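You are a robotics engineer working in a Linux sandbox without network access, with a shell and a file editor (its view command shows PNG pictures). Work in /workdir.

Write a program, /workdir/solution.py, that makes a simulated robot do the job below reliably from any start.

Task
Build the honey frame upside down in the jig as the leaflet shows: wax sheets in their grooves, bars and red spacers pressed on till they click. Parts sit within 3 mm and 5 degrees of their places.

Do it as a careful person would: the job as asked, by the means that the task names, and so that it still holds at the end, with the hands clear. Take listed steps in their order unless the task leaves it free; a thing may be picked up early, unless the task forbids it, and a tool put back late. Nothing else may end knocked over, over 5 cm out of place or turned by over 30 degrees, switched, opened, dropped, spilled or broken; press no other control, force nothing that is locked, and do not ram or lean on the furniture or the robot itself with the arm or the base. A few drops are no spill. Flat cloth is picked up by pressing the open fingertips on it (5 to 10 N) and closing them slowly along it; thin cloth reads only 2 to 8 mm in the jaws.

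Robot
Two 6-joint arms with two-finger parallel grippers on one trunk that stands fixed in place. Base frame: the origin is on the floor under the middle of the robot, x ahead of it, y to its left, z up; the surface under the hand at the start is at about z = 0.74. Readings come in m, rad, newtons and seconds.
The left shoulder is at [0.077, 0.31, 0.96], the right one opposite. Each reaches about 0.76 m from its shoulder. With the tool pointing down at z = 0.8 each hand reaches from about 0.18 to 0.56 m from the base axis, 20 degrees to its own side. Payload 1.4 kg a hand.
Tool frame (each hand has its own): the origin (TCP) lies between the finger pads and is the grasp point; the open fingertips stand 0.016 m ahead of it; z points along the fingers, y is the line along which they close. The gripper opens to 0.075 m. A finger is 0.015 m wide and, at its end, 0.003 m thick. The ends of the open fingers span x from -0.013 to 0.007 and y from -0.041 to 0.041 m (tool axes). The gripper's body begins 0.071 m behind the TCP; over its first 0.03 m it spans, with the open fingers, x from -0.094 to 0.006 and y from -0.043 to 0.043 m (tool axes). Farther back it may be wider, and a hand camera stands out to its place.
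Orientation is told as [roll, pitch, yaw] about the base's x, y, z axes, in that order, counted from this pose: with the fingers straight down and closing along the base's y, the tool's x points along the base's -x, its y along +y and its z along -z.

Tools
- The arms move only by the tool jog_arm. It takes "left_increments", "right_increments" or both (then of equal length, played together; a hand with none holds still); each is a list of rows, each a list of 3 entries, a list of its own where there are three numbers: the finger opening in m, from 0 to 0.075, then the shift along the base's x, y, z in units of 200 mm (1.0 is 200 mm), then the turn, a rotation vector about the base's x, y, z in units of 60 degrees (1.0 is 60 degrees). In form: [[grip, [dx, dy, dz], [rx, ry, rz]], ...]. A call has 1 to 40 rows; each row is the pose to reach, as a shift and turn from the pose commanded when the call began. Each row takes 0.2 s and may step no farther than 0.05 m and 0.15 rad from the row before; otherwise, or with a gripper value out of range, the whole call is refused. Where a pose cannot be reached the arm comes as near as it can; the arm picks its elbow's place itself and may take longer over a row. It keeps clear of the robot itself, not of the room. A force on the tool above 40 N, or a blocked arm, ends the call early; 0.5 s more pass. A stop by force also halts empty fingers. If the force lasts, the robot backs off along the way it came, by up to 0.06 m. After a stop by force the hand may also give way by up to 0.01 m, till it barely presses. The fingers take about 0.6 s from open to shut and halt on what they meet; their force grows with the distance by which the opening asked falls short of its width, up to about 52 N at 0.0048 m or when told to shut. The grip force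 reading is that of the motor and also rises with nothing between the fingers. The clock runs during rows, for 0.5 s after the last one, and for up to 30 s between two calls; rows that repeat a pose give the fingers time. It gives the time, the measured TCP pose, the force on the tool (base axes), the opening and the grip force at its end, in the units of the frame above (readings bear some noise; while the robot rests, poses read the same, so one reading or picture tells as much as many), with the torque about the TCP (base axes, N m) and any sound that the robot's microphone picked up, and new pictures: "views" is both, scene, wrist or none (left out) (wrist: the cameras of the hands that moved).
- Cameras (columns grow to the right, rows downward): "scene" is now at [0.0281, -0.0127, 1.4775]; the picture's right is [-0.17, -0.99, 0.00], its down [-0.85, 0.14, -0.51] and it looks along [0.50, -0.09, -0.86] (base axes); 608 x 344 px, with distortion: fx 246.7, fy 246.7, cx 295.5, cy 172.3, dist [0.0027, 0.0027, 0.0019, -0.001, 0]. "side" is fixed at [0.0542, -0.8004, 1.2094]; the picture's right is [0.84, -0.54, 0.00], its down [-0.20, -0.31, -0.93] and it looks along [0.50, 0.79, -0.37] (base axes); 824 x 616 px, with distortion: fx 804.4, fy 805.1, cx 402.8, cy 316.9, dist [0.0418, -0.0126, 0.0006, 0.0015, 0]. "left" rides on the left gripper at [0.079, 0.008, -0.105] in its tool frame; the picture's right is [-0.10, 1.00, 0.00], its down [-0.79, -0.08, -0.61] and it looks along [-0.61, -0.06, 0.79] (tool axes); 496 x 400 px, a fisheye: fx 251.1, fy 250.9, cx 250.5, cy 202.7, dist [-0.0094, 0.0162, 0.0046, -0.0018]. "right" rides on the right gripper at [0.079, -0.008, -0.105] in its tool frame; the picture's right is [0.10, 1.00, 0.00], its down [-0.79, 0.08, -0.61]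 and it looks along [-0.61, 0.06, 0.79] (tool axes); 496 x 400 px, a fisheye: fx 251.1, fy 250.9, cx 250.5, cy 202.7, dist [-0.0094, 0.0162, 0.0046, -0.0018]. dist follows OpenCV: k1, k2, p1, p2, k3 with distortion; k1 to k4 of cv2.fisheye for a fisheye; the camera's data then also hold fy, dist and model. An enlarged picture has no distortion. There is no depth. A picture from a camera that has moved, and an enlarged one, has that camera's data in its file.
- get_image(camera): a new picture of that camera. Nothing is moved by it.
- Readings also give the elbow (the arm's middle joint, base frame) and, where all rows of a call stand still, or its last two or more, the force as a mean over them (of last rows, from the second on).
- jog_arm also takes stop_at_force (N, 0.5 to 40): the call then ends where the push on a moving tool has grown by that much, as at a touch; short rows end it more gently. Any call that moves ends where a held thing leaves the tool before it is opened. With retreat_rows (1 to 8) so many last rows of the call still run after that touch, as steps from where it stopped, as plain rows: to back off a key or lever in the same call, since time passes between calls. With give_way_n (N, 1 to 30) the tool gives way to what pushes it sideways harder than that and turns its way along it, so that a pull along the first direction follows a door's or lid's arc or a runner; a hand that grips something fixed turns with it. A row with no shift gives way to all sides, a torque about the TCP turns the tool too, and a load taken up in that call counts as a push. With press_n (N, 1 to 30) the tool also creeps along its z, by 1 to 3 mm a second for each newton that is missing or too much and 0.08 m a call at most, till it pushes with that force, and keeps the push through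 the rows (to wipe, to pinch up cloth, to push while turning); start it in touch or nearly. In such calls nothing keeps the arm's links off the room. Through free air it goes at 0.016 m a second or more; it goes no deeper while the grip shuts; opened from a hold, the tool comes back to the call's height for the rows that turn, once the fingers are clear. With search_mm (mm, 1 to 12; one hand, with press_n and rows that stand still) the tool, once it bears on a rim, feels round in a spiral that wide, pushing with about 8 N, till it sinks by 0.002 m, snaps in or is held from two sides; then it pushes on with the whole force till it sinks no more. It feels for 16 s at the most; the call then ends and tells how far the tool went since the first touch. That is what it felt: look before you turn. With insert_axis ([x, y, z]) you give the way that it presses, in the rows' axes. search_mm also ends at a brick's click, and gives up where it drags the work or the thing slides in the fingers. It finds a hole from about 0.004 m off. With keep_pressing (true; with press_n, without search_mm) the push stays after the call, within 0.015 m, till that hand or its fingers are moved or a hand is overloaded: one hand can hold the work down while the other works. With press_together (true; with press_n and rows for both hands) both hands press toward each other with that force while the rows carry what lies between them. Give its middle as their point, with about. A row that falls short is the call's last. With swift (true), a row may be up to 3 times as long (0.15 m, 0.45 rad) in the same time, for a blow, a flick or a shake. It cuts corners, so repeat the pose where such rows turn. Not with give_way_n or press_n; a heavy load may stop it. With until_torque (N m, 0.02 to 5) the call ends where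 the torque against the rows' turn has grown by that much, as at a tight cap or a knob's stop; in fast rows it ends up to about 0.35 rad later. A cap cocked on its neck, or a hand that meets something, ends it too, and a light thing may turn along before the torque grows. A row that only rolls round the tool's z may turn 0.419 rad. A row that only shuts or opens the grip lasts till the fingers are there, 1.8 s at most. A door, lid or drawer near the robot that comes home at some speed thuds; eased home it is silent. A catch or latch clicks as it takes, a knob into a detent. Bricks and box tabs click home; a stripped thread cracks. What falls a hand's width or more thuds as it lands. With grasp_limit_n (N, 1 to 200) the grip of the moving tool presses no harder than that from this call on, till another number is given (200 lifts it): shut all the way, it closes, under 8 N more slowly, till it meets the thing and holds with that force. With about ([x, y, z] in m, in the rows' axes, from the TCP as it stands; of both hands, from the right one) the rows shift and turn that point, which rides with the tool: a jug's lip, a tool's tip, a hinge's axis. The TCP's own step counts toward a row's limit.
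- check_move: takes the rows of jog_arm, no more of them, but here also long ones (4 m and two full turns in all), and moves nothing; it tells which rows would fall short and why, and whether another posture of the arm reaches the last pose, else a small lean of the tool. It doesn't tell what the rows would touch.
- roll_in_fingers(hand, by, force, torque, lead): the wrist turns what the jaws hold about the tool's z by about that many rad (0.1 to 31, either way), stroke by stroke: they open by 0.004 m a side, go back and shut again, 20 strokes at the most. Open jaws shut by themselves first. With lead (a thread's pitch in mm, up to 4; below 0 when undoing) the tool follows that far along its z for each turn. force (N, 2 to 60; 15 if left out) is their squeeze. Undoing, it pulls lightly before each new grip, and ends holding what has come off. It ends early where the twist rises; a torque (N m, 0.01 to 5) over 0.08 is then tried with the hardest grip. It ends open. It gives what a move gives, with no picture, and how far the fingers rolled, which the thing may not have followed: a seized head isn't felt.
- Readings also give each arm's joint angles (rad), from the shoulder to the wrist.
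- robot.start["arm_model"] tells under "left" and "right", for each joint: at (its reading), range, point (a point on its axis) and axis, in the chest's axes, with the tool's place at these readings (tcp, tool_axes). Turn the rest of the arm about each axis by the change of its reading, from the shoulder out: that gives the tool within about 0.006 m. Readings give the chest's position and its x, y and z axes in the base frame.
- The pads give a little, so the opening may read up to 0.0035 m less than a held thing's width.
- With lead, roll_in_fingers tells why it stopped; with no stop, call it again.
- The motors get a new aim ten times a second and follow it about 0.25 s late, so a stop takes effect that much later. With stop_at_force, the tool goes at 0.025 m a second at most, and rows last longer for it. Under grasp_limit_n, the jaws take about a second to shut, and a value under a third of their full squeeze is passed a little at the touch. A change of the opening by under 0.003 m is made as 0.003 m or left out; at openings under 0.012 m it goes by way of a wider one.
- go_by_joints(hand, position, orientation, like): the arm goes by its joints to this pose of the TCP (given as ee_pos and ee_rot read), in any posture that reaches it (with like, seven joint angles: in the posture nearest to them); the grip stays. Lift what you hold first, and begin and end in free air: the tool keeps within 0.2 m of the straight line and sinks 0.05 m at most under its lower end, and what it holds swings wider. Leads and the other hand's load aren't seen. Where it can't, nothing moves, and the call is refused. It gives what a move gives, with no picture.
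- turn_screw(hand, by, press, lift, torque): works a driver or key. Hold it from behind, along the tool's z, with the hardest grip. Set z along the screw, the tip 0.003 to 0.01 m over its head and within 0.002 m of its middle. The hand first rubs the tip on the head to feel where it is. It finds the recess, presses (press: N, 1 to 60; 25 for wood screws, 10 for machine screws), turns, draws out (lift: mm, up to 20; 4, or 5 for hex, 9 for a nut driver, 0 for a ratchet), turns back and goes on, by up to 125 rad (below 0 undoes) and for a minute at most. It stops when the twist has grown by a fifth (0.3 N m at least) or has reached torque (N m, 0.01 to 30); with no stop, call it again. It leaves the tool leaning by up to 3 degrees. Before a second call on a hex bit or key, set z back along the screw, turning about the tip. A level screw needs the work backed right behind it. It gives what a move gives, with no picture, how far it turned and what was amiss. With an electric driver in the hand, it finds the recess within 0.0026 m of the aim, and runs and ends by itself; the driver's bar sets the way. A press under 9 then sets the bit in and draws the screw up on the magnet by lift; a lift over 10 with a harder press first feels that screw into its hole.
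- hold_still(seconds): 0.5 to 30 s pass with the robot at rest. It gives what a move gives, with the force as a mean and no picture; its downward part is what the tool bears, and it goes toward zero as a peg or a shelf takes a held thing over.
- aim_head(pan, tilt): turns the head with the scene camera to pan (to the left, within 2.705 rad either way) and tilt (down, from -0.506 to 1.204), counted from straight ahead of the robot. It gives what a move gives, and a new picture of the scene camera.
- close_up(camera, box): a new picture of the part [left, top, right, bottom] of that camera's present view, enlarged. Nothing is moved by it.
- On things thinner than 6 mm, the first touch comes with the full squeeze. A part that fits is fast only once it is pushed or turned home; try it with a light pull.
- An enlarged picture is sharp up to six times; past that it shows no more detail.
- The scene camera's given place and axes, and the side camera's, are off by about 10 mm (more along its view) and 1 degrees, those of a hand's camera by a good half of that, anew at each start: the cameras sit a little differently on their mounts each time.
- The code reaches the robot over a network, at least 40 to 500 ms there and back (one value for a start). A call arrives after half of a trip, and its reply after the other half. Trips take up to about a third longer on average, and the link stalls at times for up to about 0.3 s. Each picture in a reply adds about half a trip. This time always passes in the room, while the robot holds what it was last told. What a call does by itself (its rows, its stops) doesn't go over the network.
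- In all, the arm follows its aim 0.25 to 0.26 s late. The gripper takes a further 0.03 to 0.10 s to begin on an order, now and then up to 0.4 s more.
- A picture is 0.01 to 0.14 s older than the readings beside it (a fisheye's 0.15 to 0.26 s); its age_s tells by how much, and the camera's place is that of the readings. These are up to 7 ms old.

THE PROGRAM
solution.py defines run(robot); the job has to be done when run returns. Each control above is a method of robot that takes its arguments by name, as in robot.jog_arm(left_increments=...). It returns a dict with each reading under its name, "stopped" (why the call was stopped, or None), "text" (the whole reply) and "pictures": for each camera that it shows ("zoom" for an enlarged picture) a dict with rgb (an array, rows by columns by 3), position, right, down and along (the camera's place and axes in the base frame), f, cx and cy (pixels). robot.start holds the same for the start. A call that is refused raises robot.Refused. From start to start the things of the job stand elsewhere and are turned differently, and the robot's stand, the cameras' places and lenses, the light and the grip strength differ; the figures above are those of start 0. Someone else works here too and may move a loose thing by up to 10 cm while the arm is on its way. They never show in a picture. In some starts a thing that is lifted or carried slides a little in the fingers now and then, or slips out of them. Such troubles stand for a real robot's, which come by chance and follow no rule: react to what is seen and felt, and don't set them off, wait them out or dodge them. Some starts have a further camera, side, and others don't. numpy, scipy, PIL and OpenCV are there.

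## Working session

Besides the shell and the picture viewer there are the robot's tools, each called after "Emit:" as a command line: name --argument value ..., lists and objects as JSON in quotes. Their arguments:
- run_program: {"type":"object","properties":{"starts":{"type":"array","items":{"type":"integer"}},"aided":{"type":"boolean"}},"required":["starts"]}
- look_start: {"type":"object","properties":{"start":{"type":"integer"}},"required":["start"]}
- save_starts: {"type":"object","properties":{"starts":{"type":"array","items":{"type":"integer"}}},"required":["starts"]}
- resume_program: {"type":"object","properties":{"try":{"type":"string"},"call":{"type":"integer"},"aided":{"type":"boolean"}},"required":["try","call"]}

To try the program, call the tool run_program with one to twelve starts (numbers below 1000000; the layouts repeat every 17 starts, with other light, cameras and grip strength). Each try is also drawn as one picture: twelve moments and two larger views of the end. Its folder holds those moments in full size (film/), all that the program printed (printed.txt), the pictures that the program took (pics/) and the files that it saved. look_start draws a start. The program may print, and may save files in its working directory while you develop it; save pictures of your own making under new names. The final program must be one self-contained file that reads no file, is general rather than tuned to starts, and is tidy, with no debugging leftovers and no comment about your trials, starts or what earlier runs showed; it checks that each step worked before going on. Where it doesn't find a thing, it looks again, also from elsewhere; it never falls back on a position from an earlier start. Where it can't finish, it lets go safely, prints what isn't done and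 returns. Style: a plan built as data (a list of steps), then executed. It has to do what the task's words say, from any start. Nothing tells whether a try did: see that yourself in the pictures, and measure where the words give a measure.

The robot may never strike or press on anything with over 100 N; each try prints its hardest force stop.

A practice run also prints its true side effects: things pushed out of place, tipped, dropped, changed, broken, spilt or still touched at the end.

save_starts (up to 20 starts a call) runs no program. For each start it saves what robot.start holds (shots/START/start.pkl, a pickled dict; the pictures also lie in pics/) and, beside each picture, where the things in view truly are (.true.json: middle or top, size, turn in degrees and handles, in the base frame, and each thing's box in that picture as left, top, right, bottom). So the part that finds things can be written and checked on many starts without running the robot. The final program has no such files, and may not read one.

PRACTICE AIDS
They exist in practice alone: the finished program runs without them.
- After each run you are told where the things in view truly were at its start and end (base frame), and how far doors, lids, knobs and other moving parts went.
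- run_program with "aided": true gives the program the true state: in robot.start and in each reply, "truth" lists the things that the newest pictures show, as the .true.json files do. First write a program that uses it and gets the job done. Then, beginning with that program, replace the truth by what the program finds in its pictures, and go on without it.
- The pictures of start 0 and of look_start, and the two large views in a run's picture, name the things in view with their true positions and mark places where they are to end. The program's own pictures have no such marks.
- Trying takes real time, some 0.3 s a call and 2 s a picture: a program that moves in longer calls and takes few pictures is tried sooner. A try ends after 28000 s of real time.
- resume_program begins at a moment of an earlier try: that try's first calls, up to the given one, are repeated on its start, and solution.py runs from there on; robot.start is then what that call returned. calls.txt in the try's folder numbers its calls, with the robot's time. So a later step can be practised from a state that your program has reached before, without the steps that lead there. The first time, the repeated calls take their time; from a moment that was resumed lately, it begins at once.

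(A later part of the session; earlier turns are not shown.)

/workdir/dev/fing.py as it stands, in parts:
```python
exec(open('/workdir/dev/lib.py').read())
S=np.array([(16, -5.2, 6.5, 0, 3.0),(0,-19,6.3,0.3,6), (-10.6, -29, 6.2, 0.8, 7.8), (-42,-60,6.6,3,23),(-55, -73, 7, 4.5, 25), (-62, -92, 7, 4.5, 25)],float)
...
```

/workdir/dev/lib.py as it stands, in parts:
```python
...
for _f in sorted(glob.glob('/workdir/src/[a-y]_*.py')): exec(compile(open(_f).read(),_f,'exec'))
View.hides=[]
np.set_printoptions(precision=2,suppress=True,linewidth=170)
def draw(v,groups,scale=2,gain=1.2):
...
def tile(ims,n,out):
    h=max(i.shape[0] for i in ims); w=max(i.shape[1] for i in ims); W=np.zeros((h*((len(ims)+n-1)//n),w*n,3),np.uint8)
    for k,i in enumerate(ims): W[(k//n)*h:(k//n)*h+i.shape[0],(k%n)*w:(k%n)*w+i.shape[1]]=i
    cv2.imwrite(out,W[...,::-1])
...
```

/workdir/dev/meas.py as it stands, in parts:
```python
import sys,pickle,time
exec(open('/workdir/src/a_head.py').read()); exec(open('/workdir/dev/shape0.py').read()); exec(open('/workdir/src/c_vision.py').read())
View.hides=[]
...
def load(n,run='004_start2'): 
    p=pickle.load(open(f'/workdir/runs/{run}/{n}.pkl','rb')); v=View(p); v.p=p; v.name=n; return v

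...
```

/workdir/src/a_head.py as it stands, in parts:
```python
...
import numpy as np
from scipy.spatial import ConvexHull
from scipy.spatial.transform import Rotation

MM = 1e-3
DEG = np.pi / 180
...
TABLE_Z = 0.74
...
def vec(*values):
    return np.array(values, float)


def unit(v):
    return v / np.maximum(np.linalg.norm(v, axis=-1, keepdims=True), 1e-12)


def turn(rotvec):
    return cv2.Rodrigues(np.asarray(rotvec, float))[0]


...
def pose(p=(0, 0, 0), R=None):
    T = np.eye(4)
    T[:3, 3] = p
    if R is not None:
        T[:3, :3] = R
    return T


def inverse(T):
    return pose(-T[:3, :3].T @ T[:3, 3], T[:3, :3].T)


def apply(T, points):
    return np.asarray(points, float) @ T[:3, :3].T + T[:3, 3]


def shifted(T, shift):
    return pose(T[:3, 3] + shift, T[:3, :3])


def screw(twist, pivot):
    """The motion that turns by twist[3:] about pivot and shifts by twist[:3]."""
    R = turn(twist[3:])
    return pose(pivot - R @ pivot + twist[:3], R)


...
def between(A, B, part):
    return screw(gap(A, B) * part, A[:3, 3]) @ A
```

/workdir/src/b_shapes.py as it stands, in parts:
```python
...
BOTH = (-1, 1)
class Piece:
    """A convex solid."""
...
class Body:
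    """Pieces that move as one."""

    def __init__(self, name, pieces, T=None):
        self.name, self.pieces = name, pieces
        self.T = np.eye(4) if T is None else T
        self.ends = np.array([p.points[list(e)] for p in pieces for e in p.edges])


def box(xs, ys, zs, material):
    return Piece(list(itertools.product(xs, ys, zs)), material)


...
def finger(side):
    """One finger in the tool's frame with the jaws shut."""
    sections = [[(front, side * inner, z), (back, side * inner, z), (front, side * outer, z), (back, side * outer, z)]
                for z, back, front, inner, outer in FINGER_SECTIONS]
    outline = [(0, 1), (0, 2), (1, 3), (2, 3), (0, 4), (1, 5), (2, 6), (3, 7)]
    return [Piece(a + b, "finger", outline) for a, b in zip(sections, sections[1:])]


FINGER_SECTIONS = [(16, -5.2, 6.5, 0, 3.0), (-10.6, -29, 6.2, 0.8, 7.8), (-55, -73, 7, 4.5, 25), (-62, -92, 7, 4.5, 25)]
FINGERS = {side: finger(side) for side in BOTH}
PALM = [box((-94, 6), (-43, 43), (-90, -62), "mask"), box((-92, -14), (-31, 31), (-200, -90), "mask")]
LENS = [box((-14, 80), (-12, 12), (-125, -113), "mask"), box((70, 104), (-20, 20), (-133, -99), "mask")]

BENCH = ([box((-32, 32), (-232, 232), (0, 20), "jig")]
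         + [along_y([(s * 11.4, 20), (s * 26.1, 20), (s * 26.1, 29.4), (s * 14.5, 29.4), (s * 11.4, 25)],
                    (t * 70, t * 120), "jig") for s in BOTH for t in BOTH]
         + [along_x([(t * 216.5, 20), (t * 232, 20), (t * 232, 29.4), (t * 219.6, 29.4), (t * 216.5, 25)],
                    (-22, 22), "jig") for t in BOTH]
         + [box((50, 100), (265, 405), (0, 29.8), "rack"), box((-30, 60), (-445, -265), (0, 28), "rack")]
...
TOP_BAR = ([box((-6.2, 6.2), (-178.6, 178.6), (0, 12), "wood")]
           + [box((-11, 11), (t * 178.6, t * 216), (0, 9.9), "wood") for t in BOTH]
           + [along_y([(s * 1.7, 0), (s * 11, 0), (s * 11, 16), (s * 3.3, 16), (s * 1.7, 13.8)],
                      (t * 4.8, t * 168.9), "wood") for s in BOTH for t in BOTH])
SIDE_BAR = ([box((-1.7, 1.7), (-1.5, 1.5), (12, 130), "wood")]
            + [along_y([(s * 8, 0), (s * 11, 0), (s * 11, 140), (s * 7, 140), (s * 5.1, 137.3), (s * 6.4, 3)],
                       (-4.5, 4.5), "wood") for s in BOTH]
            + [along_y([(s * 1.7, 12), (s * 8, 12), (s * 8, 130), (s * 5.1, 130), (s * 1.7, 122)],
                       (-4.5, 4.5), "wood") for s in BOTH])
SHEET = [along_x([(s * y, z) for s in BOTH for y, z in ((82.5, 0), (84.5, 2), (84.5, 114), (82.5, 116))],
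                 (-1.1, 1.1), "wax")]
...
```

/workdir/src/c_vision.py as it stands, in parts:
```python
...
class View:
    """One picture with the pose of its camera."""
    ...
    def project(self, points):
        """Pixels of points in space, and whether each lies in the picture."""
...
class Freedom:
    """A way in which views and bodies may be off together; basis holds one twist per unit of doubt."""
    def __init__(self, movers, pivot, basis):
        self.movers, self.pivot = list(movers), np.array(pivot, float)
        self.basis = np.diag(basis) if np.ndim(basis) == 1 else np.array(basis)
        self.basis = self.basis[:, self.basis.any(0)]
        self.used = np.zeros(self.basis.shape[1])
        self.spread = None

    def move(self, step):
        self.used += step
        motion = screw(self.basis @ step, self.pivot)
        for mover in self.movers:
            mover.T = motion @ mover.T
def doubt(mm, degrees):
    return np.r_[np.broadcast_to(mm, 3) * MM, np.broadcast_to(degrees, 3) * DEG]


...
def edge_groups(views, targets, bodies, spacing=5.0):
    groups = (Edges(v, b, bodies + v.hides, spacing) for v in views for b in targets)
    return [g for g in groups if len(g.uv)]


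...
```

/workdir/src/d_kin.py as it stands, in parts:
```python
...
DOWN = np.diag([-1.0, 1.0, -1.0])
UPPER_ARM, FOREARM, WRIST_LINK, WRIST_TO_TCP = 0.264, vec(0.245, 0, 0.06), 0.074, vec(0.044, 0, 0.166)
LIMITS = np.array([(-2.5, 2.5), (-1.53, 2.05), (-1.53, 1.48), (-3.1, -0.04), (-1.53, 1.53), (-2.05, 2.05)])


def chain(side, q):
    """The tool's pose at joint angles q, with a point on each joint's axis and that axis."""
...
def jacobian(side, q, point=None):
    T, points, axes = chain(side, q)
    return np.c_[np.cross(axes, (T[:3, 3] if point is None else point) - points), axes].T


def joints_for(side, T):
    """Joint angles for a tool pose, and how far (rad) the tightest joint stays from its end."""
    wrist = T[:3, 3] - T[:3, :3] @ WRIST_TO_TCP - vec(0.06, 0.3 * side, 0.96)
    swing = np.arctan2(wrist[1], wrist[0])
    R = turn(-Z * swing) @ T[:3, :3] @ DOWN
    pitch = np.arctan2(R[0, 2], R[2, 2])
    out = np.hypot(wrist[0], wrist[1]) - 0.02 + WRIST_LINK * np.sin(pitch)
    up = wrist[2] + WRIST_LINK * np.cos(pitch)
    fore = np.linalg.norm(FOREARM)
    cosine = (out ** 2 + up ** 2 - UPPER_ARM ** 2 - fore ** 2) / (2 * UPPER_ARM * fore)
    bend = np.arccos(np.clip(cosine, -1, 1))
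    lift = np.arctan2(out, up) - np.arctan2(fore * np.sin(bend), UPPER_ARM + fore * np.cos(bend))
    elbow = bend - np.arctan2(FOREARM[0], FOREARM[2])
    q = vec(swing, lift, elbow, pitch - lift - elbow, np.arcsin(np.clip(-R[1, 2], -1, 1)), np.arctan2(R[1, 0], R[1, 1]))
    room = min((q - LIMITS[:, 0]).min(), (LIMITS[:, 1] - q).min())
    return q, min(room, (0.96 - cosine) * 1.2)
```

View /tmp/o.png

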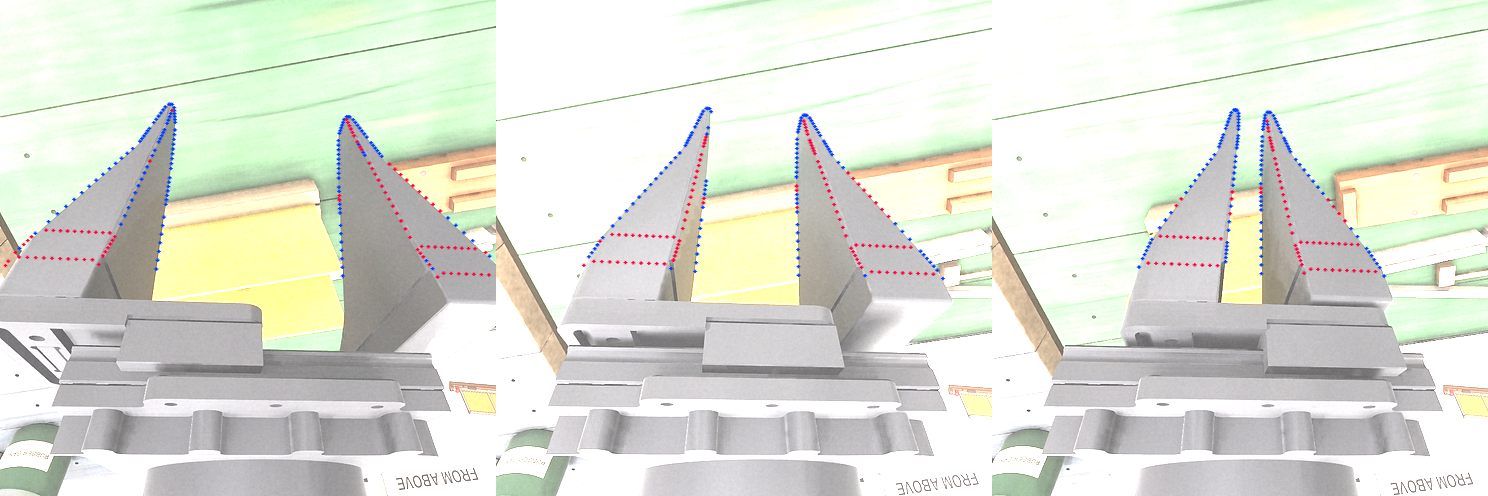

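```bash
cd /workdir && python - <<'EOF'
import re
s=open('src/b_shapes.py').read()
s=s.replace('''FINGER_SECTIONS = [(16, -5.2, 6.5, 0, 3.0), (-10.6, -29, 6.2, 0.8, 7.8), (-55, -73, 7, 4.5, 25), (-62, -92, 7, 4.5, 25)]''',
'''FINGER_SECTIONS = np.array([(16, -4.1, 7, 0, 2.8), (0, -18.5, 7, 0.1, 5.6), (-11, -28.9, 7, 0.9, 7.6),
                            (-47, -62, 7, 3.2, 22.9), (-62, -80, 7, 4, 25)])''')
s=s.replace('''    outline = [(0, 1), (0, 2), (1, 3), (2, 3), (0, 4), (1, 5), (2, 6), (3, 7)]
    return [Piece(a + b, "finger", outline) for a, b in zip(sections, sections[1:])]''',
'''    lengthwise, tip = [(0, 4), (1, 5), (2, 6), (3, 7)], [(0, 1), (0, 2), (1, 3), (2, 3)]
    return [Piece(a + b, "finger", lengthwise + tip * (a is sections[0])) for a, b in zip(sections, sections[1:])]''')
s=s.replace('''PALM = [box((-94, 6), (-43, 43), (-90, -62), "mask"), box((-92, -14), (-31, 31), (-200, -90), "mask")]
LENS = [box((-14, 80), (-12, 12), (-125, -113), "mask"), box((70, 104), (-20, 20), (-133, -99), "mask")]''',
'''PALM = [box((-94, 8), (-55, 55), (-90, -56), "mask"), box((-84, -8), (-36, 36), (-205, -90), "mask")]
LENS = [box((-14, 80), (-12, 12), (-128, -113), "mask"), box((68, 106), (-22, 22), (-135, -97), "mask")]''')
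open('src/b_shapes.py','w').write(s)
s=open('src/d_kin.py').read()
i=s.index('def joints_for')
s=s[:i]+'''def joints_for(side, T):
    """Joint angles for tool poses, and how far (rad) the tightest joint stays from its end."""
    R = T[..., :3, :3]
    x, y, z = np.moveaxis(T[..., :3, 3] - R @ WRIST_TO_TCP - vec(0.06, 0.3 * side, 0.96), -1, 0)
    swing = np.arctan2(y, x)
    R, c, s = R @ DOWN, np.cos(swing)[..., None], np.sin(swing)[..., None]
    radial, lateral = c * R[..., 0, :] + s * R[..., 1, :], c * R[..., 1, :] - s * R[..., 0, :]
    pitch = np.arctan2(radial[..., 2], R[..., 2, 2])
    out = np.hypot(x, y) - 0.02 + WRIST_LINK * np.sin(pitch)
    up = z + WRIST_LINK * np.cos(pitch)
    fore = np.linalg.norm(FOREARM)
    cosine = (out ** 2 + up ** 2 - UPPER_ARM ** 2 - fore ** 2) / (2 * UPPER_ARM * fore)
    bend = np.arccos(np.clip(cosine, -1, 1))
    lift = np.arctan2(out, up) - np.arctan2(fore * np.sin(bend), UPPER_ARM + fore * np.cos(bend))
    elbow = bend - np.arctan2(FOREARM[0], FOREARM[2])
    q = np.stack([swing, lift, elbow, pitch - lift - elbow, np.arcsin(np.clip(-lateral[..., 2], -1, 1)),
                  np.arctan2(lateral[..., 0], lateral[..., 1])], -1)
    room = np.minimum(q - LIMITS[:, 0], LIMITS[:, 1] - q).min(-1)
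    return q, np.minimum(room, (0.995 - cosine) * 1.5)
'''
open('src/d_kin.py','w').write(s)
s=open('src/c_vision.py').read()
s=s.replace("bodies + v.hides","bodies")
open('src/c_vision.py','w').write(s)
s=open('dev/lib.py').read().replace("View.hides=[]\n","")
open('dev/lib.py','w').write(s)
s=open('src/a_head.py').read()
s=s.replace('''def shifted(T, shift):
    return pose(T[:3, 3] + shift, T[:3, :3])''','''def shifted(T, shift):
    return pose(shift) @ T''')
open('src/a_head.py','w').write(s)
EOF
cat > src/e_room.py <<'EOF'


# ---------------------------------------------------------------- keeping clear

def finger_points():
    """Points on the faces of the finger on the tool's +y side."""
    points = []
    for z in (16, 11, 5, -2, -11, -20, -29, -38, -47, -55, -62):
        back, front, inner, outer = (np.interp(-z, -FINGER_SECTIONS[:, 0], column) for column in FINGER_SECTIONS.T[1:])
        points += [(x, y, z) for x in np.linspace(back, front, int((front - back) / 10) + 2) for y in (inner, outer)]
    return np.array(points) * MM


FINGER_POINTS = finger_points()
HAND_BALLS = np.array([(x, y, -80, 17) for x in (-80, -62, -44, -26, -8) for y in (-32, -11, 11, 32)]
                      + [(-44, 0, z, 39) for z in (-115, -140, -165)]
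                      + [(x, 0, -120, 13) for x in (0, 15, 30, 45, 60)] + [(87, 0, -116, 29)]) * MM


def hand_balls(T, opening):
    """The hand as rows of x, y, z and radius."""
    finger = FINGER_POINTS + Y * opening / 2
    points = apply(T, np.vstack([finger, finger * (1, -1, 1), HAND_BALLS[:, :3]]))
    return np.c_[points, np.r_[np.zeros(2 * len(finger)), HAND_BALLS[:, 3]]]


def link_balls(side, q):
    _, shoulder, elbow, knuckle, wrist, _ = chain(side, q)[1]
    points = np.vstack([np.linspace(shoulder, elbow, 5)[1:], np.linspace(elbow, knuckle, 7)[1:], wrist])
    return np.c_[points, vec(55, 55, 55, 65, 55, 50, 45, 45, 45, 45, 45) * MM]


def rim_balls(body, T):
    """The edges of a body's bounding box as balls of no size."""
    low, high = body.bounds
    runs = []
    for k in range(3):
        steps = np.linspace(low[k], high[k], int((high[k] - low[k]) / 0.012) + 2)
        runs += itertools.product(*[steps if i == k else (low[i], high[i]) for i in range(3)])
    return np.c_[apply(T, runs), np.zeros(len(runs))]


class Room:
    """Boxes and balls to keep clear of, above the table."""

    def __init__(self, bodies, balls=None):
        boxes = [(body.T, low, high) for body in bodies for low, high in body.boxes]
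        self.axes = np.array([T[:3, :3] for T, _, _ in boxes])
        self.middles = np.array([apply(T, (low + high) / 2) for T, low, high in boxes])
        self.halves = np.array([(high - low) / 2 for _, low, high in boxes])
        self.balls = balls

    def distances(self, points, which=slice(None)):
        out = np.abs((points[None] - self.middles[which, None]) @ self.axes[which]) - self.halves[which, None]
        return np.sqrt((np.maximum(out, 0) ** 2).sum(2)) + np.minimum(out.max(2), 0)

    def clearance(self, balls, enough=0.04, floor=TABLE_Z):
        """The least distance of the balls from anything, up to enough."""
        points, radii = balls[:, :3], balls[:, 3]
        least = min(enough, (points[:, 2] - radii).min() - floor)
        middle = (points.min(0) + points.max(0)) / 2
        reach = (np.linalg.norm(points - middle, axis=1) + radii).max() + enough
        near = np.flatnonzero(self.distances(middle[None])[:, 0] < reach)
        if len(near):
            least = min(least, (self.distances(points, near) - radii).min())
        if self.balls is not None:
            near = self.balls[np.linalg.norm(self.balls[:, :3] - middle, axis=1) - self.balls[:, 3] < reach]
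            if len(near):
                least = min(least, (cdist(points, near[:, :3]) - radii[:, None] - near[:, 3]).min())
        return least
EOF
python - <<'EOF'
s=open('/workdir/src/a_head.py').read()
s=s.replace("from scipy.spatial import ConvexHull\n","from scipy.spatial import ConvexHull\nfrom scipy.spatial.distance import cdist\n")
open('/workdir/src/a_head.py','w').write(s)
s=open('/workdir/src/b_shapes.py').read()
s=s.replace('''    def __init__(self, name, pieces, T=None):
        self.name, self.pieces = name, pieces
        self.T = np.eye(4) if T is None else T
        self.ends = np.array([p.points[list(e)] for p in pieces for e in p.edges])
''','''    def __init__(self, name, pieces, T=None, compact=True):
        self.name, self.pieces = name, pieces
        self.T = np.eye(4) if T is None else T
        self.ends = np.array([p.points[list(e)] for p in pieces for e in p.edges])
        corners = np.vstack([p.points for p in pieces])
        self.bounds = corners.min(0), corners.max(0)
        self.boxes = [self.bounds] if compact else [(p.points.min(0), p.points.max(0)) for p in pieces]
''')
open('/workdir/src/b_shapes.py','w').write(s)
EOF
cat > dev/study.py <<'EOF'
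exec(open('/workdir/dev/lib.py').read())
def grasp(point,close,tilt):
    R=turn(-np.array(close)*tilt*DEG)@np.c_[np.cross(close,-Z),close,-Z]
    return pose(point-R[:,2]*.01,R)
def clr(room,side,q,T,w): return min(room.clearance(hand_balls(T,w)),room.clearance(link_balls(side,q)))
def lever(side,q,p):
    return np.linalg.norm(jacobian(side,q,p)[2,3:])
FLIP=pose(R=turn(Z*np.pi))
def study(name,src,dst,gs,up_src,up_dst,rs,rd,w,w2,depths=(0,),key=None):
    G=np.array([g for l,g in gs]); out=[]
    for side in BOTH:
        res=[]
        q0,r0=joints_for(side,src@G); r0=np.minimum(r0,joints_for(side,shifted(src@G,Z*up_src))[1])
        for f,D in enumerate((dst,dst@FLIP)):
            q1,r1=joints_for(side,D@G); r=np.minimum(np.minimum(r0,r1),joints_for(side,shifted(D@G,Z*up_dst))[1])
            for k in np.flatnonzero(r>0.07):
                c0=clr(rs,side,q0[k],src@G[k],w)
                if c0<.006: continue
                for d in depths:
                    c=clr(rd,side,q1[k],shifted(D@G[k],Z*d),w2)
                    if c>.005: 
                        lv=lever(side,q1[k],dst[:3,3]); res.append((key(d,lv,r[k]),gs[k][0],f,'room %.2f clr %.0f d %.0f lev %.0f'%(r[k],min(c,c0)*1e3,d*1e3,lv*1e3))); break
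        res.sort(key=lambda a:a[0]); print(name,'LR'[side<0],len(res),*[r[1:] for r in res[:2]])
if __name__=='__main__':
  for y0 in (-.13,-.08,-.03,.02,.07):
    J=pose((.465,y0,.74)); at=lambda x,y,z:J@pose(vec(x,y,z)*MM)
    bench=Body('b',BENCH,J,False); top=Body('t',TOP_BAR,at(0,0,20)); rack=[Body('s',SIDE_BAR,at(75,y,6)) for y in(285,335,385)]; wax=[Body('w',SHEET,at(x,-355,6)) for x in(-15,45)]
    seats=[Body('s',SIDE_BAR,at(0,y,20)) for y in(-173.75,0,173.75)]
    if 'side' in sys.argv:
        gs=[((n,t,h),grasp(vec(0,0,h*MM),c,t)) for n,c in(('+x',X),('-x',-X),('+y',Y),('-y',-Y)) for t in range(-100,101,5) for h in(80,100,115,128)]
        for i in range(2):
            study(f'{y0} side seat{i}',rack[i].T,seats[i].T,gs,.035,.025,Room([bench]+rack[i+1:]),Room([bench,top]+wax+seats[:i]),.04,.035,key=lambda d,lv,r:lv-min(r,.2)*.3)
    else:
        gs=[((n,t,y,h),grasp(vec(0,y*MM,h*MM),c,t)) for n,c in(('+x',X),('-x',-X)) for t in range(-90,91,5) for y in range(-60,61,15) for h in (85,100)]
        for y in(86.9,-86.9):
          for k in (0,1):
            if (y>0)==k: continue
            d=Body('w',SHEET,at(0,y,32)); study(f'{y0} sheet{k} {y}',wax[k].T,d.T,gs,.03,.135,Room([bench]+wax[k+1:]),Room([bench,top]+seats),.02,.015,depths=np.arange(0,.1,.01),key=lambda d,lv,r:d-min(r,.2)*.2)
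EOF
time python dev/study.py side | grep -v ' 0$'; time python dev/study.py sheet | grep -v ' 0$'
```

```text
-0.13 side seat0 R 14 (('+y', 65, 80), 0, 'room 0.26 clr 11 d 0 lev 208') (('+y', 65, 100), 0, 'room 0.23 clr 15 d 0 lev 208')
-0.13 side seat1 R 4 (('+y', 80, 100), 0, 'room 0.12 clr 13 d 0 lev 208') (('+y', 85, 128), 0, 'room 0.13 clr 20 d 0 lev 212')
-0.13 side seat1 L 46 (('+y', 45, 80), 0, 'room 0.29 clr 6 d 0 lev 113') (('+y', 45, 100), 0, 'room 0.23 clr 11 d 0 lev 113')
-0.08 side seat0 R 2 (('+y', 80, 115), 0, 'room 0.11 clr 19 d 0 lev 236') (('+y', 80, 128), 0, 'room 0.10 clr 20 d 0 lev 236')
-0.08 side seat0 L 1 (('+y', 85, 115), 0, 'room 0.08 clr 16 d 0 lev 143')
-0.08 side seat1 L 45 (('+x', 30, 80), 0, 'room 0.18 clr 6 d 0 lev 67') (('+y', 30, 100), 0, 'room 0.16 clr 10 d 0 lev 70')
-0.03 side seat0 L 14 (('+y', 80, 115), 0, 'room 0.24 clr 19 d 0 lev 151') (('+y', 80, 128), 0, 'room 0.30 clr 20 d 0 lev 151')
-0.03 side seat1 L 58 (('+x', 20, 80), 0, 'room 0.18 clr 18 d 0 lev 31') (('-x', 20, 80), 1, 'room 0.18 clr 17 d 0 lev 31')
0.02 side seat0 L 27 (('+y', 50, 80), 0, 'room 0.23 clr 7 d 0 lev 124') (('+y', 50, 100), 0, 'room 0.17 clr 12 d 0 lev 124')
0.02 side seat1 L 88 (('-x', 10, 80), 1, 'room 0.20 clr 12 d 0 lev 10') (('+x', 10, 80), 0, 'room 0.20 clr 30 d 0 lev 10')
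0.07 side seat0 L 47 (('-x', 35, 80), 1, 'room 0.20 clr 33 d 0 lev 85') (('-x', 40, 80), 1, 'room 0.23 clr 37 d 0 lev 100')
0.07 side seat1 L 157 (('-x', 10, 80), 1, 'room 0.21 clr 12 d 0 lev 11') (('-x', 15, 80), 1, 'room 0.25 clr 13 d 0 lev 11')
-0.13 sheet0 86.9 R 235 (('+x', 35, -15, 85), 1, 'room 0.23 clr 10 d 0 lev 62') (('+x', 35, 0, 85), 1, 'room 0.23 clr 24 d 0 lev 75')
-0.13 sheet1 -86.9 R 96 (('-x', -35, -60, 85), 1, 'room 0.19 clr 8 d 0 lev 77') (('-x', -40, -60, 100), 1, 'room 0.19 clr 6 d 0 lev 87')
-0.08 sheet0 86.9 R 157 (('+x', 35, 30, 85), 1, 'room 0.22 clr 11 d 0 lev 104') (('+x', 40, -15, 85), 1, 'room 0.20 clr 12 d 0 lev 80')
-0.08 sheet1 -86.9 R 235 (('+x', 45, -15, 85), 1, 'room 0.21 clr 11 d 0 lev 80') (('+x', 50, -15, 85), 1, 'room 0.24 clr 9 d 0 lev 92')
-0.03 sheet0 86.9 R 82 (('+x', 45, 0, 85), 1, 'room 0.21 clr 19 d 0 lev 110') (('+x', 45, 15, 85), 1, 'room 0.28 clr 11 d 0 lev 122')
-0.03 sheet1 -86.9 R 333 (('+x', 35, -15, 85), 1, 'room 0.21 clr 10 d 0 lev 56') (('+x', 40, -15, 85), 1, 'room 0.27 clr 12 d 0 lev 70')
0.02 sheet0 86.9 R 30 (('+x', 55, -15, 85), 1, 'room 0.18 clr 6 d 0 lev 127') (('+x', 55, -15, 100), 1, 'room 0.18 clr 15 d 0 lev 127')
0.02 sheet0 86.9 L 4 (('+x', 70, 45, 100), 0, 'room 0.14 clr 9 d 30 lev 195') (('+x', 65, 60, 100), 0, 'room 0.11 clr 14 d 40 lev 201')
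0.02 sheet1 -86.9 R 301 (('+x', 35, -15, 85), 1, 'room 0.23 clr 10 d 0 lev 60') (('+x', 35, 0, 85), 1, 'room 0.23 clr 24 d 0 lev 73')
0.07 sheet0 86.9 L 4 (('+x', 70, 0, 100), 0, 'room 0.17 clr 10 d 20 lev 150') (('+x', 65, 15, 100), 0, 'room 0.09 clr 6 d 10 lev 156')
0.07 sheet1 -86.9 R 174 (('-x', 35, -30, 85), 0, 'room 0.21 clr 11 d 0 lev 103') (('-x', 35, -15, 85), 0, 'room 0.23 clr 24 d 0 lev 89')
0.07 sheet1 -86.9 L 3 (('+x', 75, 60, 100), 0, 'room 0.25 clr 8 d 40 lev 188') (('+x', 75, 45, 100), 0, 'room 0.15 clr 5 d 30 lev 175')
real	0m1.027s
user	0m1.019s
sys	0m0.086s

real	0m3.836s
user	0m3.952s
sys	0m0.032s
```

```bash
cd /workdir && python - <<'EOF'
s=open('src/d_kin.py').read()
s=s.replace('''    """Joint angles for tool poses, and how far (rad) the tightest joint stays from its end."""''','''    """Joint angles for tool poses; out of reach the arm is straight."""''')
s=s.replace('''    elbow = bend - np.arctan2(FOREARM[0], FOREARM[2])
    q = np.stack([swing, lift, elbow, pitch - lift - elbow, np.arcsin(np.clip(-lateral[..., 2], -1, 1)),
                  np.arctan2(lateral[..., 0], lateral[..., 1])], -1)
    room = np.minimum(q - LIMITS[:, 0], LIMITS[:, 1] - q).min(-1)
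    return q, np.minimum(room, (0.995 - cosine) * 1.5)
''','''    elbow = STRAIGHT + bend
    return np.stack([swing, lift, elbow, pitch - lift - elbow, np.arcsin(np.clip(-lateral[..., 2], -1, 1)),
                     np.arctan2(lateral[..., 0], lateral[..., 1])], -1)


def slack(q):
    """How far (rad) the tightest joint stays from its end, or the elbow from straight."""
    return np.minimum(np.minimum(q - LIMITS[:, 0], LIMITS[:, 1] - q).min(-1), (q[..., 2] - STRAIGHT - 0.1) / 3)
''')
s=s.replace('''(-2.05, 2.05)])
''','''(-2.05, 2.05)])
STRAIGHT = -np.arctan2(FOREARM[0], FOREARM[2])
''')
open('src/d_kin.py','w').write(s)
EOF
cat > src/f_arm.py <<'EOF'


# ---------------------------------------------------------------- cameras and arms

class Trouble(Exception):
    """Something did not go as planned."""


class Sighted:
    """A camera whose true pose follows from errors that are learnt from its pictures."""

    def __init__(self, robot, name, sizes):
        self.robot, self.name = robot, name
        self.errors, self.cover = np.zeros(len(sizes)), np.diag(sizes ** 2)
        self.whole = View(robot.start["pictures"][name])
        self.lens = np.eye(4)

    def mount(self, errors):
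        raise NotImplementedError

    def carried(self):
        return []

    def eye(self):
        return self.mount(self.errors) @ self.lens

    def close_up(self, spot, span):
        """An enlarged picture of all within span of spot, or None if spot is out of view."""
        self.whole.T = self.eye()
        (uv,), (inside,) = self.whole.project(spot)
        if not inside:
            return None
        half = np.clip(span / np.linalg.norm(spot - self.whole.T[:3, 3]) * self.whole.f[0], 30, 170)
        uv = np.clip(uv, half, self.whole.size - half)
        return self.enlarged(np.r_[uv - half, uv + half])

    def enlarged(self, frame):
        reply = self.robot.close_up(camera=self.name, box=[round(float(v), 1) for v in frame])
        return View(reply["pictures"]["zoom"], self.eye())

    def slopes(self):
        T = self.mount(self.errors)
        return np.array([gap(T, self.mount(self.errors + e)) for e in np.eye(len(self.errors)) * 1e-5]).T * 1e5

    def freedom(self, views, wider=1.0):
        B = self.slopes()
        self.cover[-6:, -6:] += np.diag(doubt(0.3, 0.04) ** 2) * wider ** 2
        return Freedom(views + self.carried(), self.mount(self.errors)[:3, 3], np.linalg.cholesky(B @ self.cover @ B.T))

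    def learn(self, freedom):
        """Takes over the pose that a fit has found."""
        B, before = self.slopes(), freedom.basis @ freedom.basis.T
        gain = self.cover @ B.T @ np.linalg.inv(before)
        found = freedom.motion @ self.mount(self.errors)
        for _ in range(3):
            self.errors = self.errors + gain @ gap(self.mount(self.errors), found)
        self.cover = self.cover - 0.97 * gain @ (before - freedom.spread) @ gain.T


class Head(Sighted):
    def __init__(self, robot):
        super().__init__(robot, "scene", doubt(11, 1.1))

    def aim(self, pan, tilt):
        reply = self.robot.aim_head(pan=pan, tilt=tilt)
        self.whole = View(reply["pictures"]["scene"])
        return reply

    def mount(self, errors):
        return self.whole.told @ screw(errors, np.zeros(3))


ARM_ERRORS = np.r_[vec(1.2, 1.5, 1.5, 2.5, 2, 3.5) * DEG,     # of the joints' zeros
                   doubt((12, 12, 2), (0.2, 0.2, 1.2)),       # of the shoulder's place beside the jig
                   doubt(1, 0.4),                             # of the gripper on the wrist
                   doubt(1.5, 0.25)]                          # of the present posture alone
STIFFNESS = vec(80, 80, 80, 11, 11, 11)
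FRICTION = vec(8, 11, 9, 11, 10, 13) * 1e-3
TREMOR = vec(16, 16, 16, 16, 16, 16) * 1e-3
WIDE_OPEN = 0.075


class Arm(Sighted):
    """One arm. Joint angles are meant as the motors read them, poses as they truly are."""

    def __init__(self, robot, name, side):
        super().__init__(robot, name, ARM_ERRORS)
        self.side = side
        self.fingers = {k: Body("finger", FINGERS[k]) for k in BOTH}
        self.palm = Body("palm", PALM + LENS)
        self.links = [Body("link", [box((-r, r), (-r, r), (-r, 260 + r), "mask")]) for r in (60, 48)]
        self.held, self.grip = None, None
        self.q = self.aim = joints_for(side, self.told(robot.start))
        self.lead = np.zeros(6)
        self.lens = inverse(self.told(robot.start)) @ self.whole.told
        self.read(robot.start)
        self.opening = min(self.width, WIDE_OPEN)

    def told(self, reply):
        turned = Rotation.from_euler("xyz", reply[self.name + "_ee_rot"]).as_matrix()
        return pose(reply[self.name + "_ee_pos"], turned @ DOWN)

    def read(self, reply):
        q = joints_for(self.side, self.told(reply))
        kept = np.r_[np.ones(18), np.full(6, np.exp(-np.linalg.norm(q - self.q) / 0.8))]
        self.errors = self.errors * kept
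        self.cover = self.cover * np.outer(kept, kept) + np.diag((1 - kept ** 2) * ARM_ERRORS ** 2)
        self.q, self.width = q, reply[self.name + "_gripper_width"]
        self.force = vec(*reply.get(self.name + "_mean force", reply[self.name + "_wrist_force"]))
        self.arrange()

    def tool(self, q, errors=None):
        errors = self.errors if errors is None else errors
        shoulder, wrist = self.ends(errors)
        return shoulder @ chain(self.side, q + errors[:6])[0] @ wrist

    def ends(self, errors):
        return screw(errors[6:12], vec(0.06, 0.3 * self.side, 0.96)), screw(errors[12:18] + errors[18:], np.zeros(3))

    def joints(self, T):
        shoulder, wrist = self.ends(self.errors)
        return joints_for(self.side, inverse(shoulder) @ T @ inverse(wrist)) - self.errors[:6]

    def mount(self, errors):
        return self.tool(self.q, errors)

    def carried(self):
        return [*self.fingers.values(), self.palm] + [self.held] * (self.held is not None)

    def learn(self, freedom):
        super().learn(freedom)
        if self.held:
            self.grip = inverse(self.tool(self.q)) @ self.held.T
        self.arrange()

    def arrange(self):
        """Puts the models of the hand, the links and what is held where the arm now is."""
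        self.T = self.palm.T = self.tool(self.q)
        for k, finger in self.fingers.items():
            finger.T = self.T @ pose(Y * k * self.width / 2)
        _, points, axes = chain(self.side, self.q)
        for link, start, end in zip(self.links, points[1:], points[2:]):
            along = unit(end - start)
            link.T = pose(start, np.c_[np.cross(axes[1], along), axes[1], along])
        if self.held:
            self.held.T = self.T @ self.grip

    def balls(self, q, opening=None):
        opening = self.width if opening is None else opening
        return np.vstack([hand_balls(self.tool(q), opening), link_balls(self.side, q + self.errors[:6])])

    def send(self, aims, **options):
        """Plays joint aims, one a row; gives the robot's words."""
        aims, text = list(np.clip(aims, *LIMITS.T)), ""
        while aims:
            start, rows, last = chain(self.side, self.aim)[0], [], np.zeros(6)
            while aims and len(rows) < 40 and np.linalg.norm(last[3:]) < 2:
                step = gap(start, chain(self.side, aims[0])[0])
                if np.linalg.norm((step - last)[:3]) > 0.048 or np.linalg.norm((step - last)[3:]) > 0.145:
                    aims.insert(0, (self.aim + aims[0]) / 2)
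                    continue
                rows.append([float(self.opening), (step[:3] / 0.2).tolist(), (step[3:] / (60 * DEG)).tolist()])
                self.aim, last = aims.pop(0), step
            reply = self.robot.jog_arm(**{self.name + "_increments": rows}, **options)
            self.read(reply)
            text += reply["text"]
            if reply["stopped"]:
                self.aim = self.q
                raise Trouble(f"the {self.name} arm was stopped: {reply['stopped']}")
        return text

    def set_opening(self, opening, **options):
        self.opening = opening
        return self.send([self.aim] * 3, **options)

    def travel(self, postures, pace=1.0):
        """Goes through free air by way of the postures."""
        aims, start = [], self.aim
        for q in postures:
            end = q + self.lead
            size = np.abs(end - start) * (1.6, 1.6, 1.3, 1, 1, 1)
            count = int(np.linalg.norm(size) / (0.1 * pace)) + 2
            aims += [start + (end - start) * (0.5 - 0.5 * np.cos(np.pi * k / count)) for k in range(1, count + 1)]
            start = end
        return self.send(aims)

    def steady(self, T, tolerance=0.8 * MM, tries=3):
        """Comes to rest at a near pose; a fading tremor frees the joints from their friction."""
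        q = self.joints(T)
        for _ in range(tries):
            self.send([q + self.lead + TREMOR * (-1) ** k * max(1 - k / 16, 0) for k in range(18)])
            self.lead = self.lead + 0.7 * np.clip(q - self.q, -0.02, 0.02)
            if np.linalg.norm(gap(self.T, T)[:3]) < tolerance:
                break

    def slide(self, T, speed=0.02, drag=1.0, tremor=0.0):
        """Goes in a straight line, with the joints' friction allowed for."""
        way = gap(self.T, T)
        count = int(max(np.linalg.norm(way[:3]), 0.15 * np.linalg.norm(way[3:])) / (0.2 * speed)) + 2
        path = self.joints(np.array([between(self.T, T, k / count) for k in range(count + 1)]))
        if slack(path[1:]).min() < -0.02:
            raise Trouble(f"the {self.name} arm cannot go straight there")
        ahead = drag * FRICTION * np.tanh(np.diff(path, axis=0) * count / 0.008)
        shake = tremor * np.outer((-1) ** np.arange(count)[::-1], TREMOR)
        aims = path[1:] + self.lead + ahead
        return self.send([*(aims + shake), aims[-1] - 0.5 * shake[-1], aims[-1]])
EOF
python - <<'EOF'
s=open('/workdir/src/c_vision.py').read()
s=s.replace('''        self.spread = None

    def move(self, step):
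        self.used += step
        motion = screw(self.basis @ step, self.pivot)
''','''        self.spread, self.motion = self.basis @ self.basis.T, np.eye(4)

    def move(self, step):
        self.used += step
        motion = screw(self.basis @ step, self.pivot)
        self.motion = motion @ self.motion
''')
open('/workdir/src/c_vision.py','w').write(s)
EOF
cat > solution.py <<'EOF'
exec(open('/workdir/dev/lib.py').read())
def run(robot):
    rng=np.random.default_rng(0); log=[]
    A=[Arm(robot,'left',1),Arm(robot,'right',-1)]; H=Head(robot)
    park=lambda a: a.travel([a.joints(pose((0.22,a.side*0.50,0.98),turn(Z*a.side*.9)@turn(-Y*.1)@DOWN))])
    for a in A: park(a)
    r=H.aim(0,0.92); pics=[r['pictures']['scene']]
    for b in([130,80,320,270],[280,80,470,270]): pics.append(robot.close_up(camera='scene',box=b)['pictures']['zoom'])
    for a in A:
        for k in range(4):
            while True:
                T=pose((rng.uniform(.35,.5),a.side*rng.uniform(.05,.25),rng.uniform(.98,1.0)),turn(X*-a.side*rng.uniform(0,.6))@turn(-Y*rng.uniform(0.1,.7))@turn(Z*rng.uniform(-1.2,1.2))@DOWN)
                if slack(a.joints(T))>.15 and slack(a.joints(shifted(T,-Z*.03)))>.15 and apply(T,(.085,0,-.115))[2]>.98: break
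            a.travel([a.joints(T)]); log.append(('travel',a.name,a.aim-a.q,gap(T,a.T)))
            for m,(drag,tr) in enumerate([(0,0),(1,0),(0,.7),(.5,.6),(0,1.0)]):
                a.steady(T,tries=1); log.append(('steady%d'%m,a.name,a.lead.copy(),gap(T,a.T)))
                D=shifted(T,-Z*.02); a.slide(D,drag=drag,tremor=tr); log.append((f'slide{drag},{tr}',a.name,a.aim-a.q-a.lead,gap(D,a.T)))
                a.slide(T,speed=.05)
        park(a)
    pickle.dump((pics,log),open('log.pkl','wb'))
EOF
```

```text
(no output)
```

Emit:
run_program --starts '[0,9]'

```text
start 0: the program ran to its end; ended at 395 s after 135 calls; force stops 0; side effects: none; picture: runs/010_start0/film.png
truly, at the start (base frame, m): grooved top bar middle [0.647, -0.207, 0.748], turned 87.0 degrees; wax foundation sheet middle [0.451, -0.385, 0.804], turned -90.0 degrees; wax foundation sheet middle [0.509, -0.385, 0.804], turned -90.0 degrees; side bar middle [0.54, 0.355, 0.816], turned -90.0 degrees; side bar middle [0.54, 0.305, 0.816], turned -90.0 degrees; side bar middle [0.54, 0.255, 0.816], turned -90.0 degrees; thin bottom bar middle [0.605, -0.03, 0.755], turned -90.0 degrees; frame spacer middle [0.467, 0.312, 0.747], turned -122.0 degrees; frame spacer middle [0.537, 0.109, 0.747], turned -24.0 degrees
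truly, at the end (base frame, m): grooved top bar middle [0.647, -0.207, 0.748], turned 87.0 degrees; wax foundation sheet middle [0.451, -0.385, 0.804], turned -90.0 degrees; wax foundation sheet middle [0.509, -0.385, 0.804], turned -90.0 degrees; side bar middle [0.54, 0.355, 0.816], turned -90.0 degrees; side bar middle [0.54, 0.305, 0.816], turned -90.0 degrees; side bar middle [0.54, 0.255, 0.816], turned -90.0 degrees; thin bottom bar middle [0.605, -0.03, 0.755], turned -90.0 degrees; frame spacer middle [0.467, 0.312, 0.747], turned -122.0 degrees; frame spacer middle [0.537, 0.109, 0.747], turned -24.0 degrees

start 9: the program ran to its end; ended at 419 s after 135 calls; force stops 0; side effects: none; picture: runs/010_start9/film.png
truly, at the start (base frame, m): grooved top bar middle [0.325, 0.024, 0.748], turned 97.0 degrees; wax foundation sheet middle [0.451, -0.385, 0.804], turned -90.0 degrees; wax foundation sheet middle [0.509, -0.385, 0.804], turned -90.0 degrees; side bar middle [0.54, 0.355, 0.816], turned -90.0 degrees; side bar middle [0.54, 0.305, 0.816], turned -90.0 degrees; side bar middle [0.54, 0.255, 0.816], turned -90.0 degrees; thin bottom bar middle [0.585, -0.047, 0.752], turned -72.0 degrees; frame spacer middle [0.709, 0.253, 0.747], turned -9.0 degrees; frame spacer middle [0.59, 0.174, 0.747], turned -118.0 degrees
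truly, at the end (base frame, m): grooved top bar middle [0.325, 0.024, 0.748], turned 97.0 degrees; wax foundation sheet middle [0.451, -0.385, 0.804], turned -90.0 degrees; wax foundation sheet middle [0.509, -0.385, 0.804], turned -90.0 degrees; side bar middle [0.54, 0.355, 0.816], turned -90.0 degrees; side bar middle [0.54, 0.305, 0.816], turned -90.0 degrees; side bar middle [0.54, 0.255, 0.816], turned -90.0 degrees; thin bottom bar middle [0.585, -0.047, 0.752], turned -72.0 degrees; frame spacer middle [0.709, 0.253, 0.747], turned -9.0 degrees; frame spacer middle [0.59, 0.174, 0.747], turned -118.0 degrees
```

```bash
cd /workdir && cat > /tmp/a.py <<'EOF'
exec(open('/workdir/dev/lib.py').read())
L=[]; ims=[]
for s in (0,9):
    pics,log=pickle.load(open(f'runs/010_start{s}/log.pkl','rb')); L+=log; ims+=[p['rgb'] for p in pics]
print([i.shape for i in ims])
for k in dict.fromkeys(e[0] for e in L):
    g=np.array([e[3] for e in L if e[0]==k])*[1e3,1e3,1e3,57,57,57]; dq=np.array([e[2] for e in L if e[0]==k])*1e3
    print(k.ljust(14),'mean',g.mean(0)[:3],'rms',np.sqrt((g**2).mean(0)),'|dq|',np.abs(dq).mean(0).round(1))
print(np.array([e[2] for e in L if e[0]=='steady4'])*1e3)
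tile(ims,3,'/tmp/o.png')
EOF
python /tmp/a.py
```

```text
[(344, 608, 3), (346, 608, 3), (346, 608, 3), (344, 608, 3), (346, 608, 3), (346, 608, 3)]
travel         mean [0.07 0.46 0.35] rms [2.5  2.75 2.26 0.47 0.46 0.54] |dq| [ 5.  10.   8.9  8.6  7.   7.9]
steady0        mean [ 0.14 -0.25 -0.65] rms [1.11 0.85 1.29 0.16 0.19 0.12] |dq| [0.9 1.8 3.2 2.3 1.5 1.3]
slide0,0       mean [0.46 0.   4.04] rms [0.87 0.57 5.06 0.17 0.53 0.11] |dq| [0.9 6.4 9.4 8.6 1.5 1.8]
steady1        mean [-0.24  0.47 -0.42] rms [0.88 0.86 1.59 0.18 0.28 0.09] |dq| [0.8 1.9 3.5 2.1 2.3 1.1]
slide1,0       mean [ 0.76 -0.15  1.07] rms [1.18 0.68 1.59 0.16 0.35 0.08] |dq| [ 1.9 10.   8.8  6.6  2.3  3.2]
steady2        mean [-0.11  0.02  0.33] rms [0.93 0.63 1.08 0.14 0.18 0.12] |dq| [1.2 2.  3.5 1.8 1.9 1.3]
slide0,0.7     mean [ 1.54 -0.28  2.79] rms [2.3  1.11 3.35 0.23 0.45 0.19] |dq| [3.  3.  8.4 3.6 2.9 3.6]
steady3        mean [-0.4   0.04  0.4 ] rms [0.93 0.69 1.06 0.13 0.2  0.16] |dq| [1.  2.  4.3 2.5 1.6 1.8]
slide0.5,0.6   mean [0.81 0.02 0.24] rms [1.4  0.93 1.38 0.17 0.21 0.23] |dq| [2.1 3.9 6.3 4.5 3.  2.6]
steady4        mean [ 0.38 -0.31 -0.28] rms [0.8  0.63 1.05 0.08 0.15 0.12] |dq| [0.9 2.1 4.7 2.5 1.7 1.1]
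slide0,1.0     mean [ 0.06 -0.25  0.83] rms [1.45 1.2  2.1  0.14 0.23 0.16] |dq| [3.2 3.5 6.2 3.5 2.5 3.9]
[[ 2.   -4.64 -1.74 -0.3   0.63 -0.17]
 [ 0.09  2.19 -2.45 -3.21  1.98 -0.16]
 [ 0.8  -2.74 -5.8   0.19  0.82  0.74]
 [-1.1  -3.4   0.79  0.52  1.56  2.26]
 [ 0.48  0.35 -6.22  1.82 -0.27 -0.18]
 [ 0.17  3.27 -8.57  3.77  1.45 -1.2 ]
 [-0.27  1.13 -6.3   1.78  1.23 -1.14]
 [-0.11  1.68 -8.75  0.62  3.31  0.93]
 [-0.04 -0.7   0.98 -3.18 -0.7  -1.29]
 [ 2.35 -0.85 -7.24  6.62 -3.57  0.58]
 [ 1.59  1.94 -9.4   3.02 -2.03 -1.58]
 [ 0.76 -1.53 -4.81  1.82 -1.29  2.09]
 [-0.43 -2.25  1.68 -5.18  2.31 -1.31]
 [-1.48 -3.4   4.46 -0.73  2.6  -2.05]
 [-1.47 -0.13 -2.48 -0.38  1.44  0.92]
 [-1.56 -3.24  3.95 -7.07  2.11 -1.09]]
```

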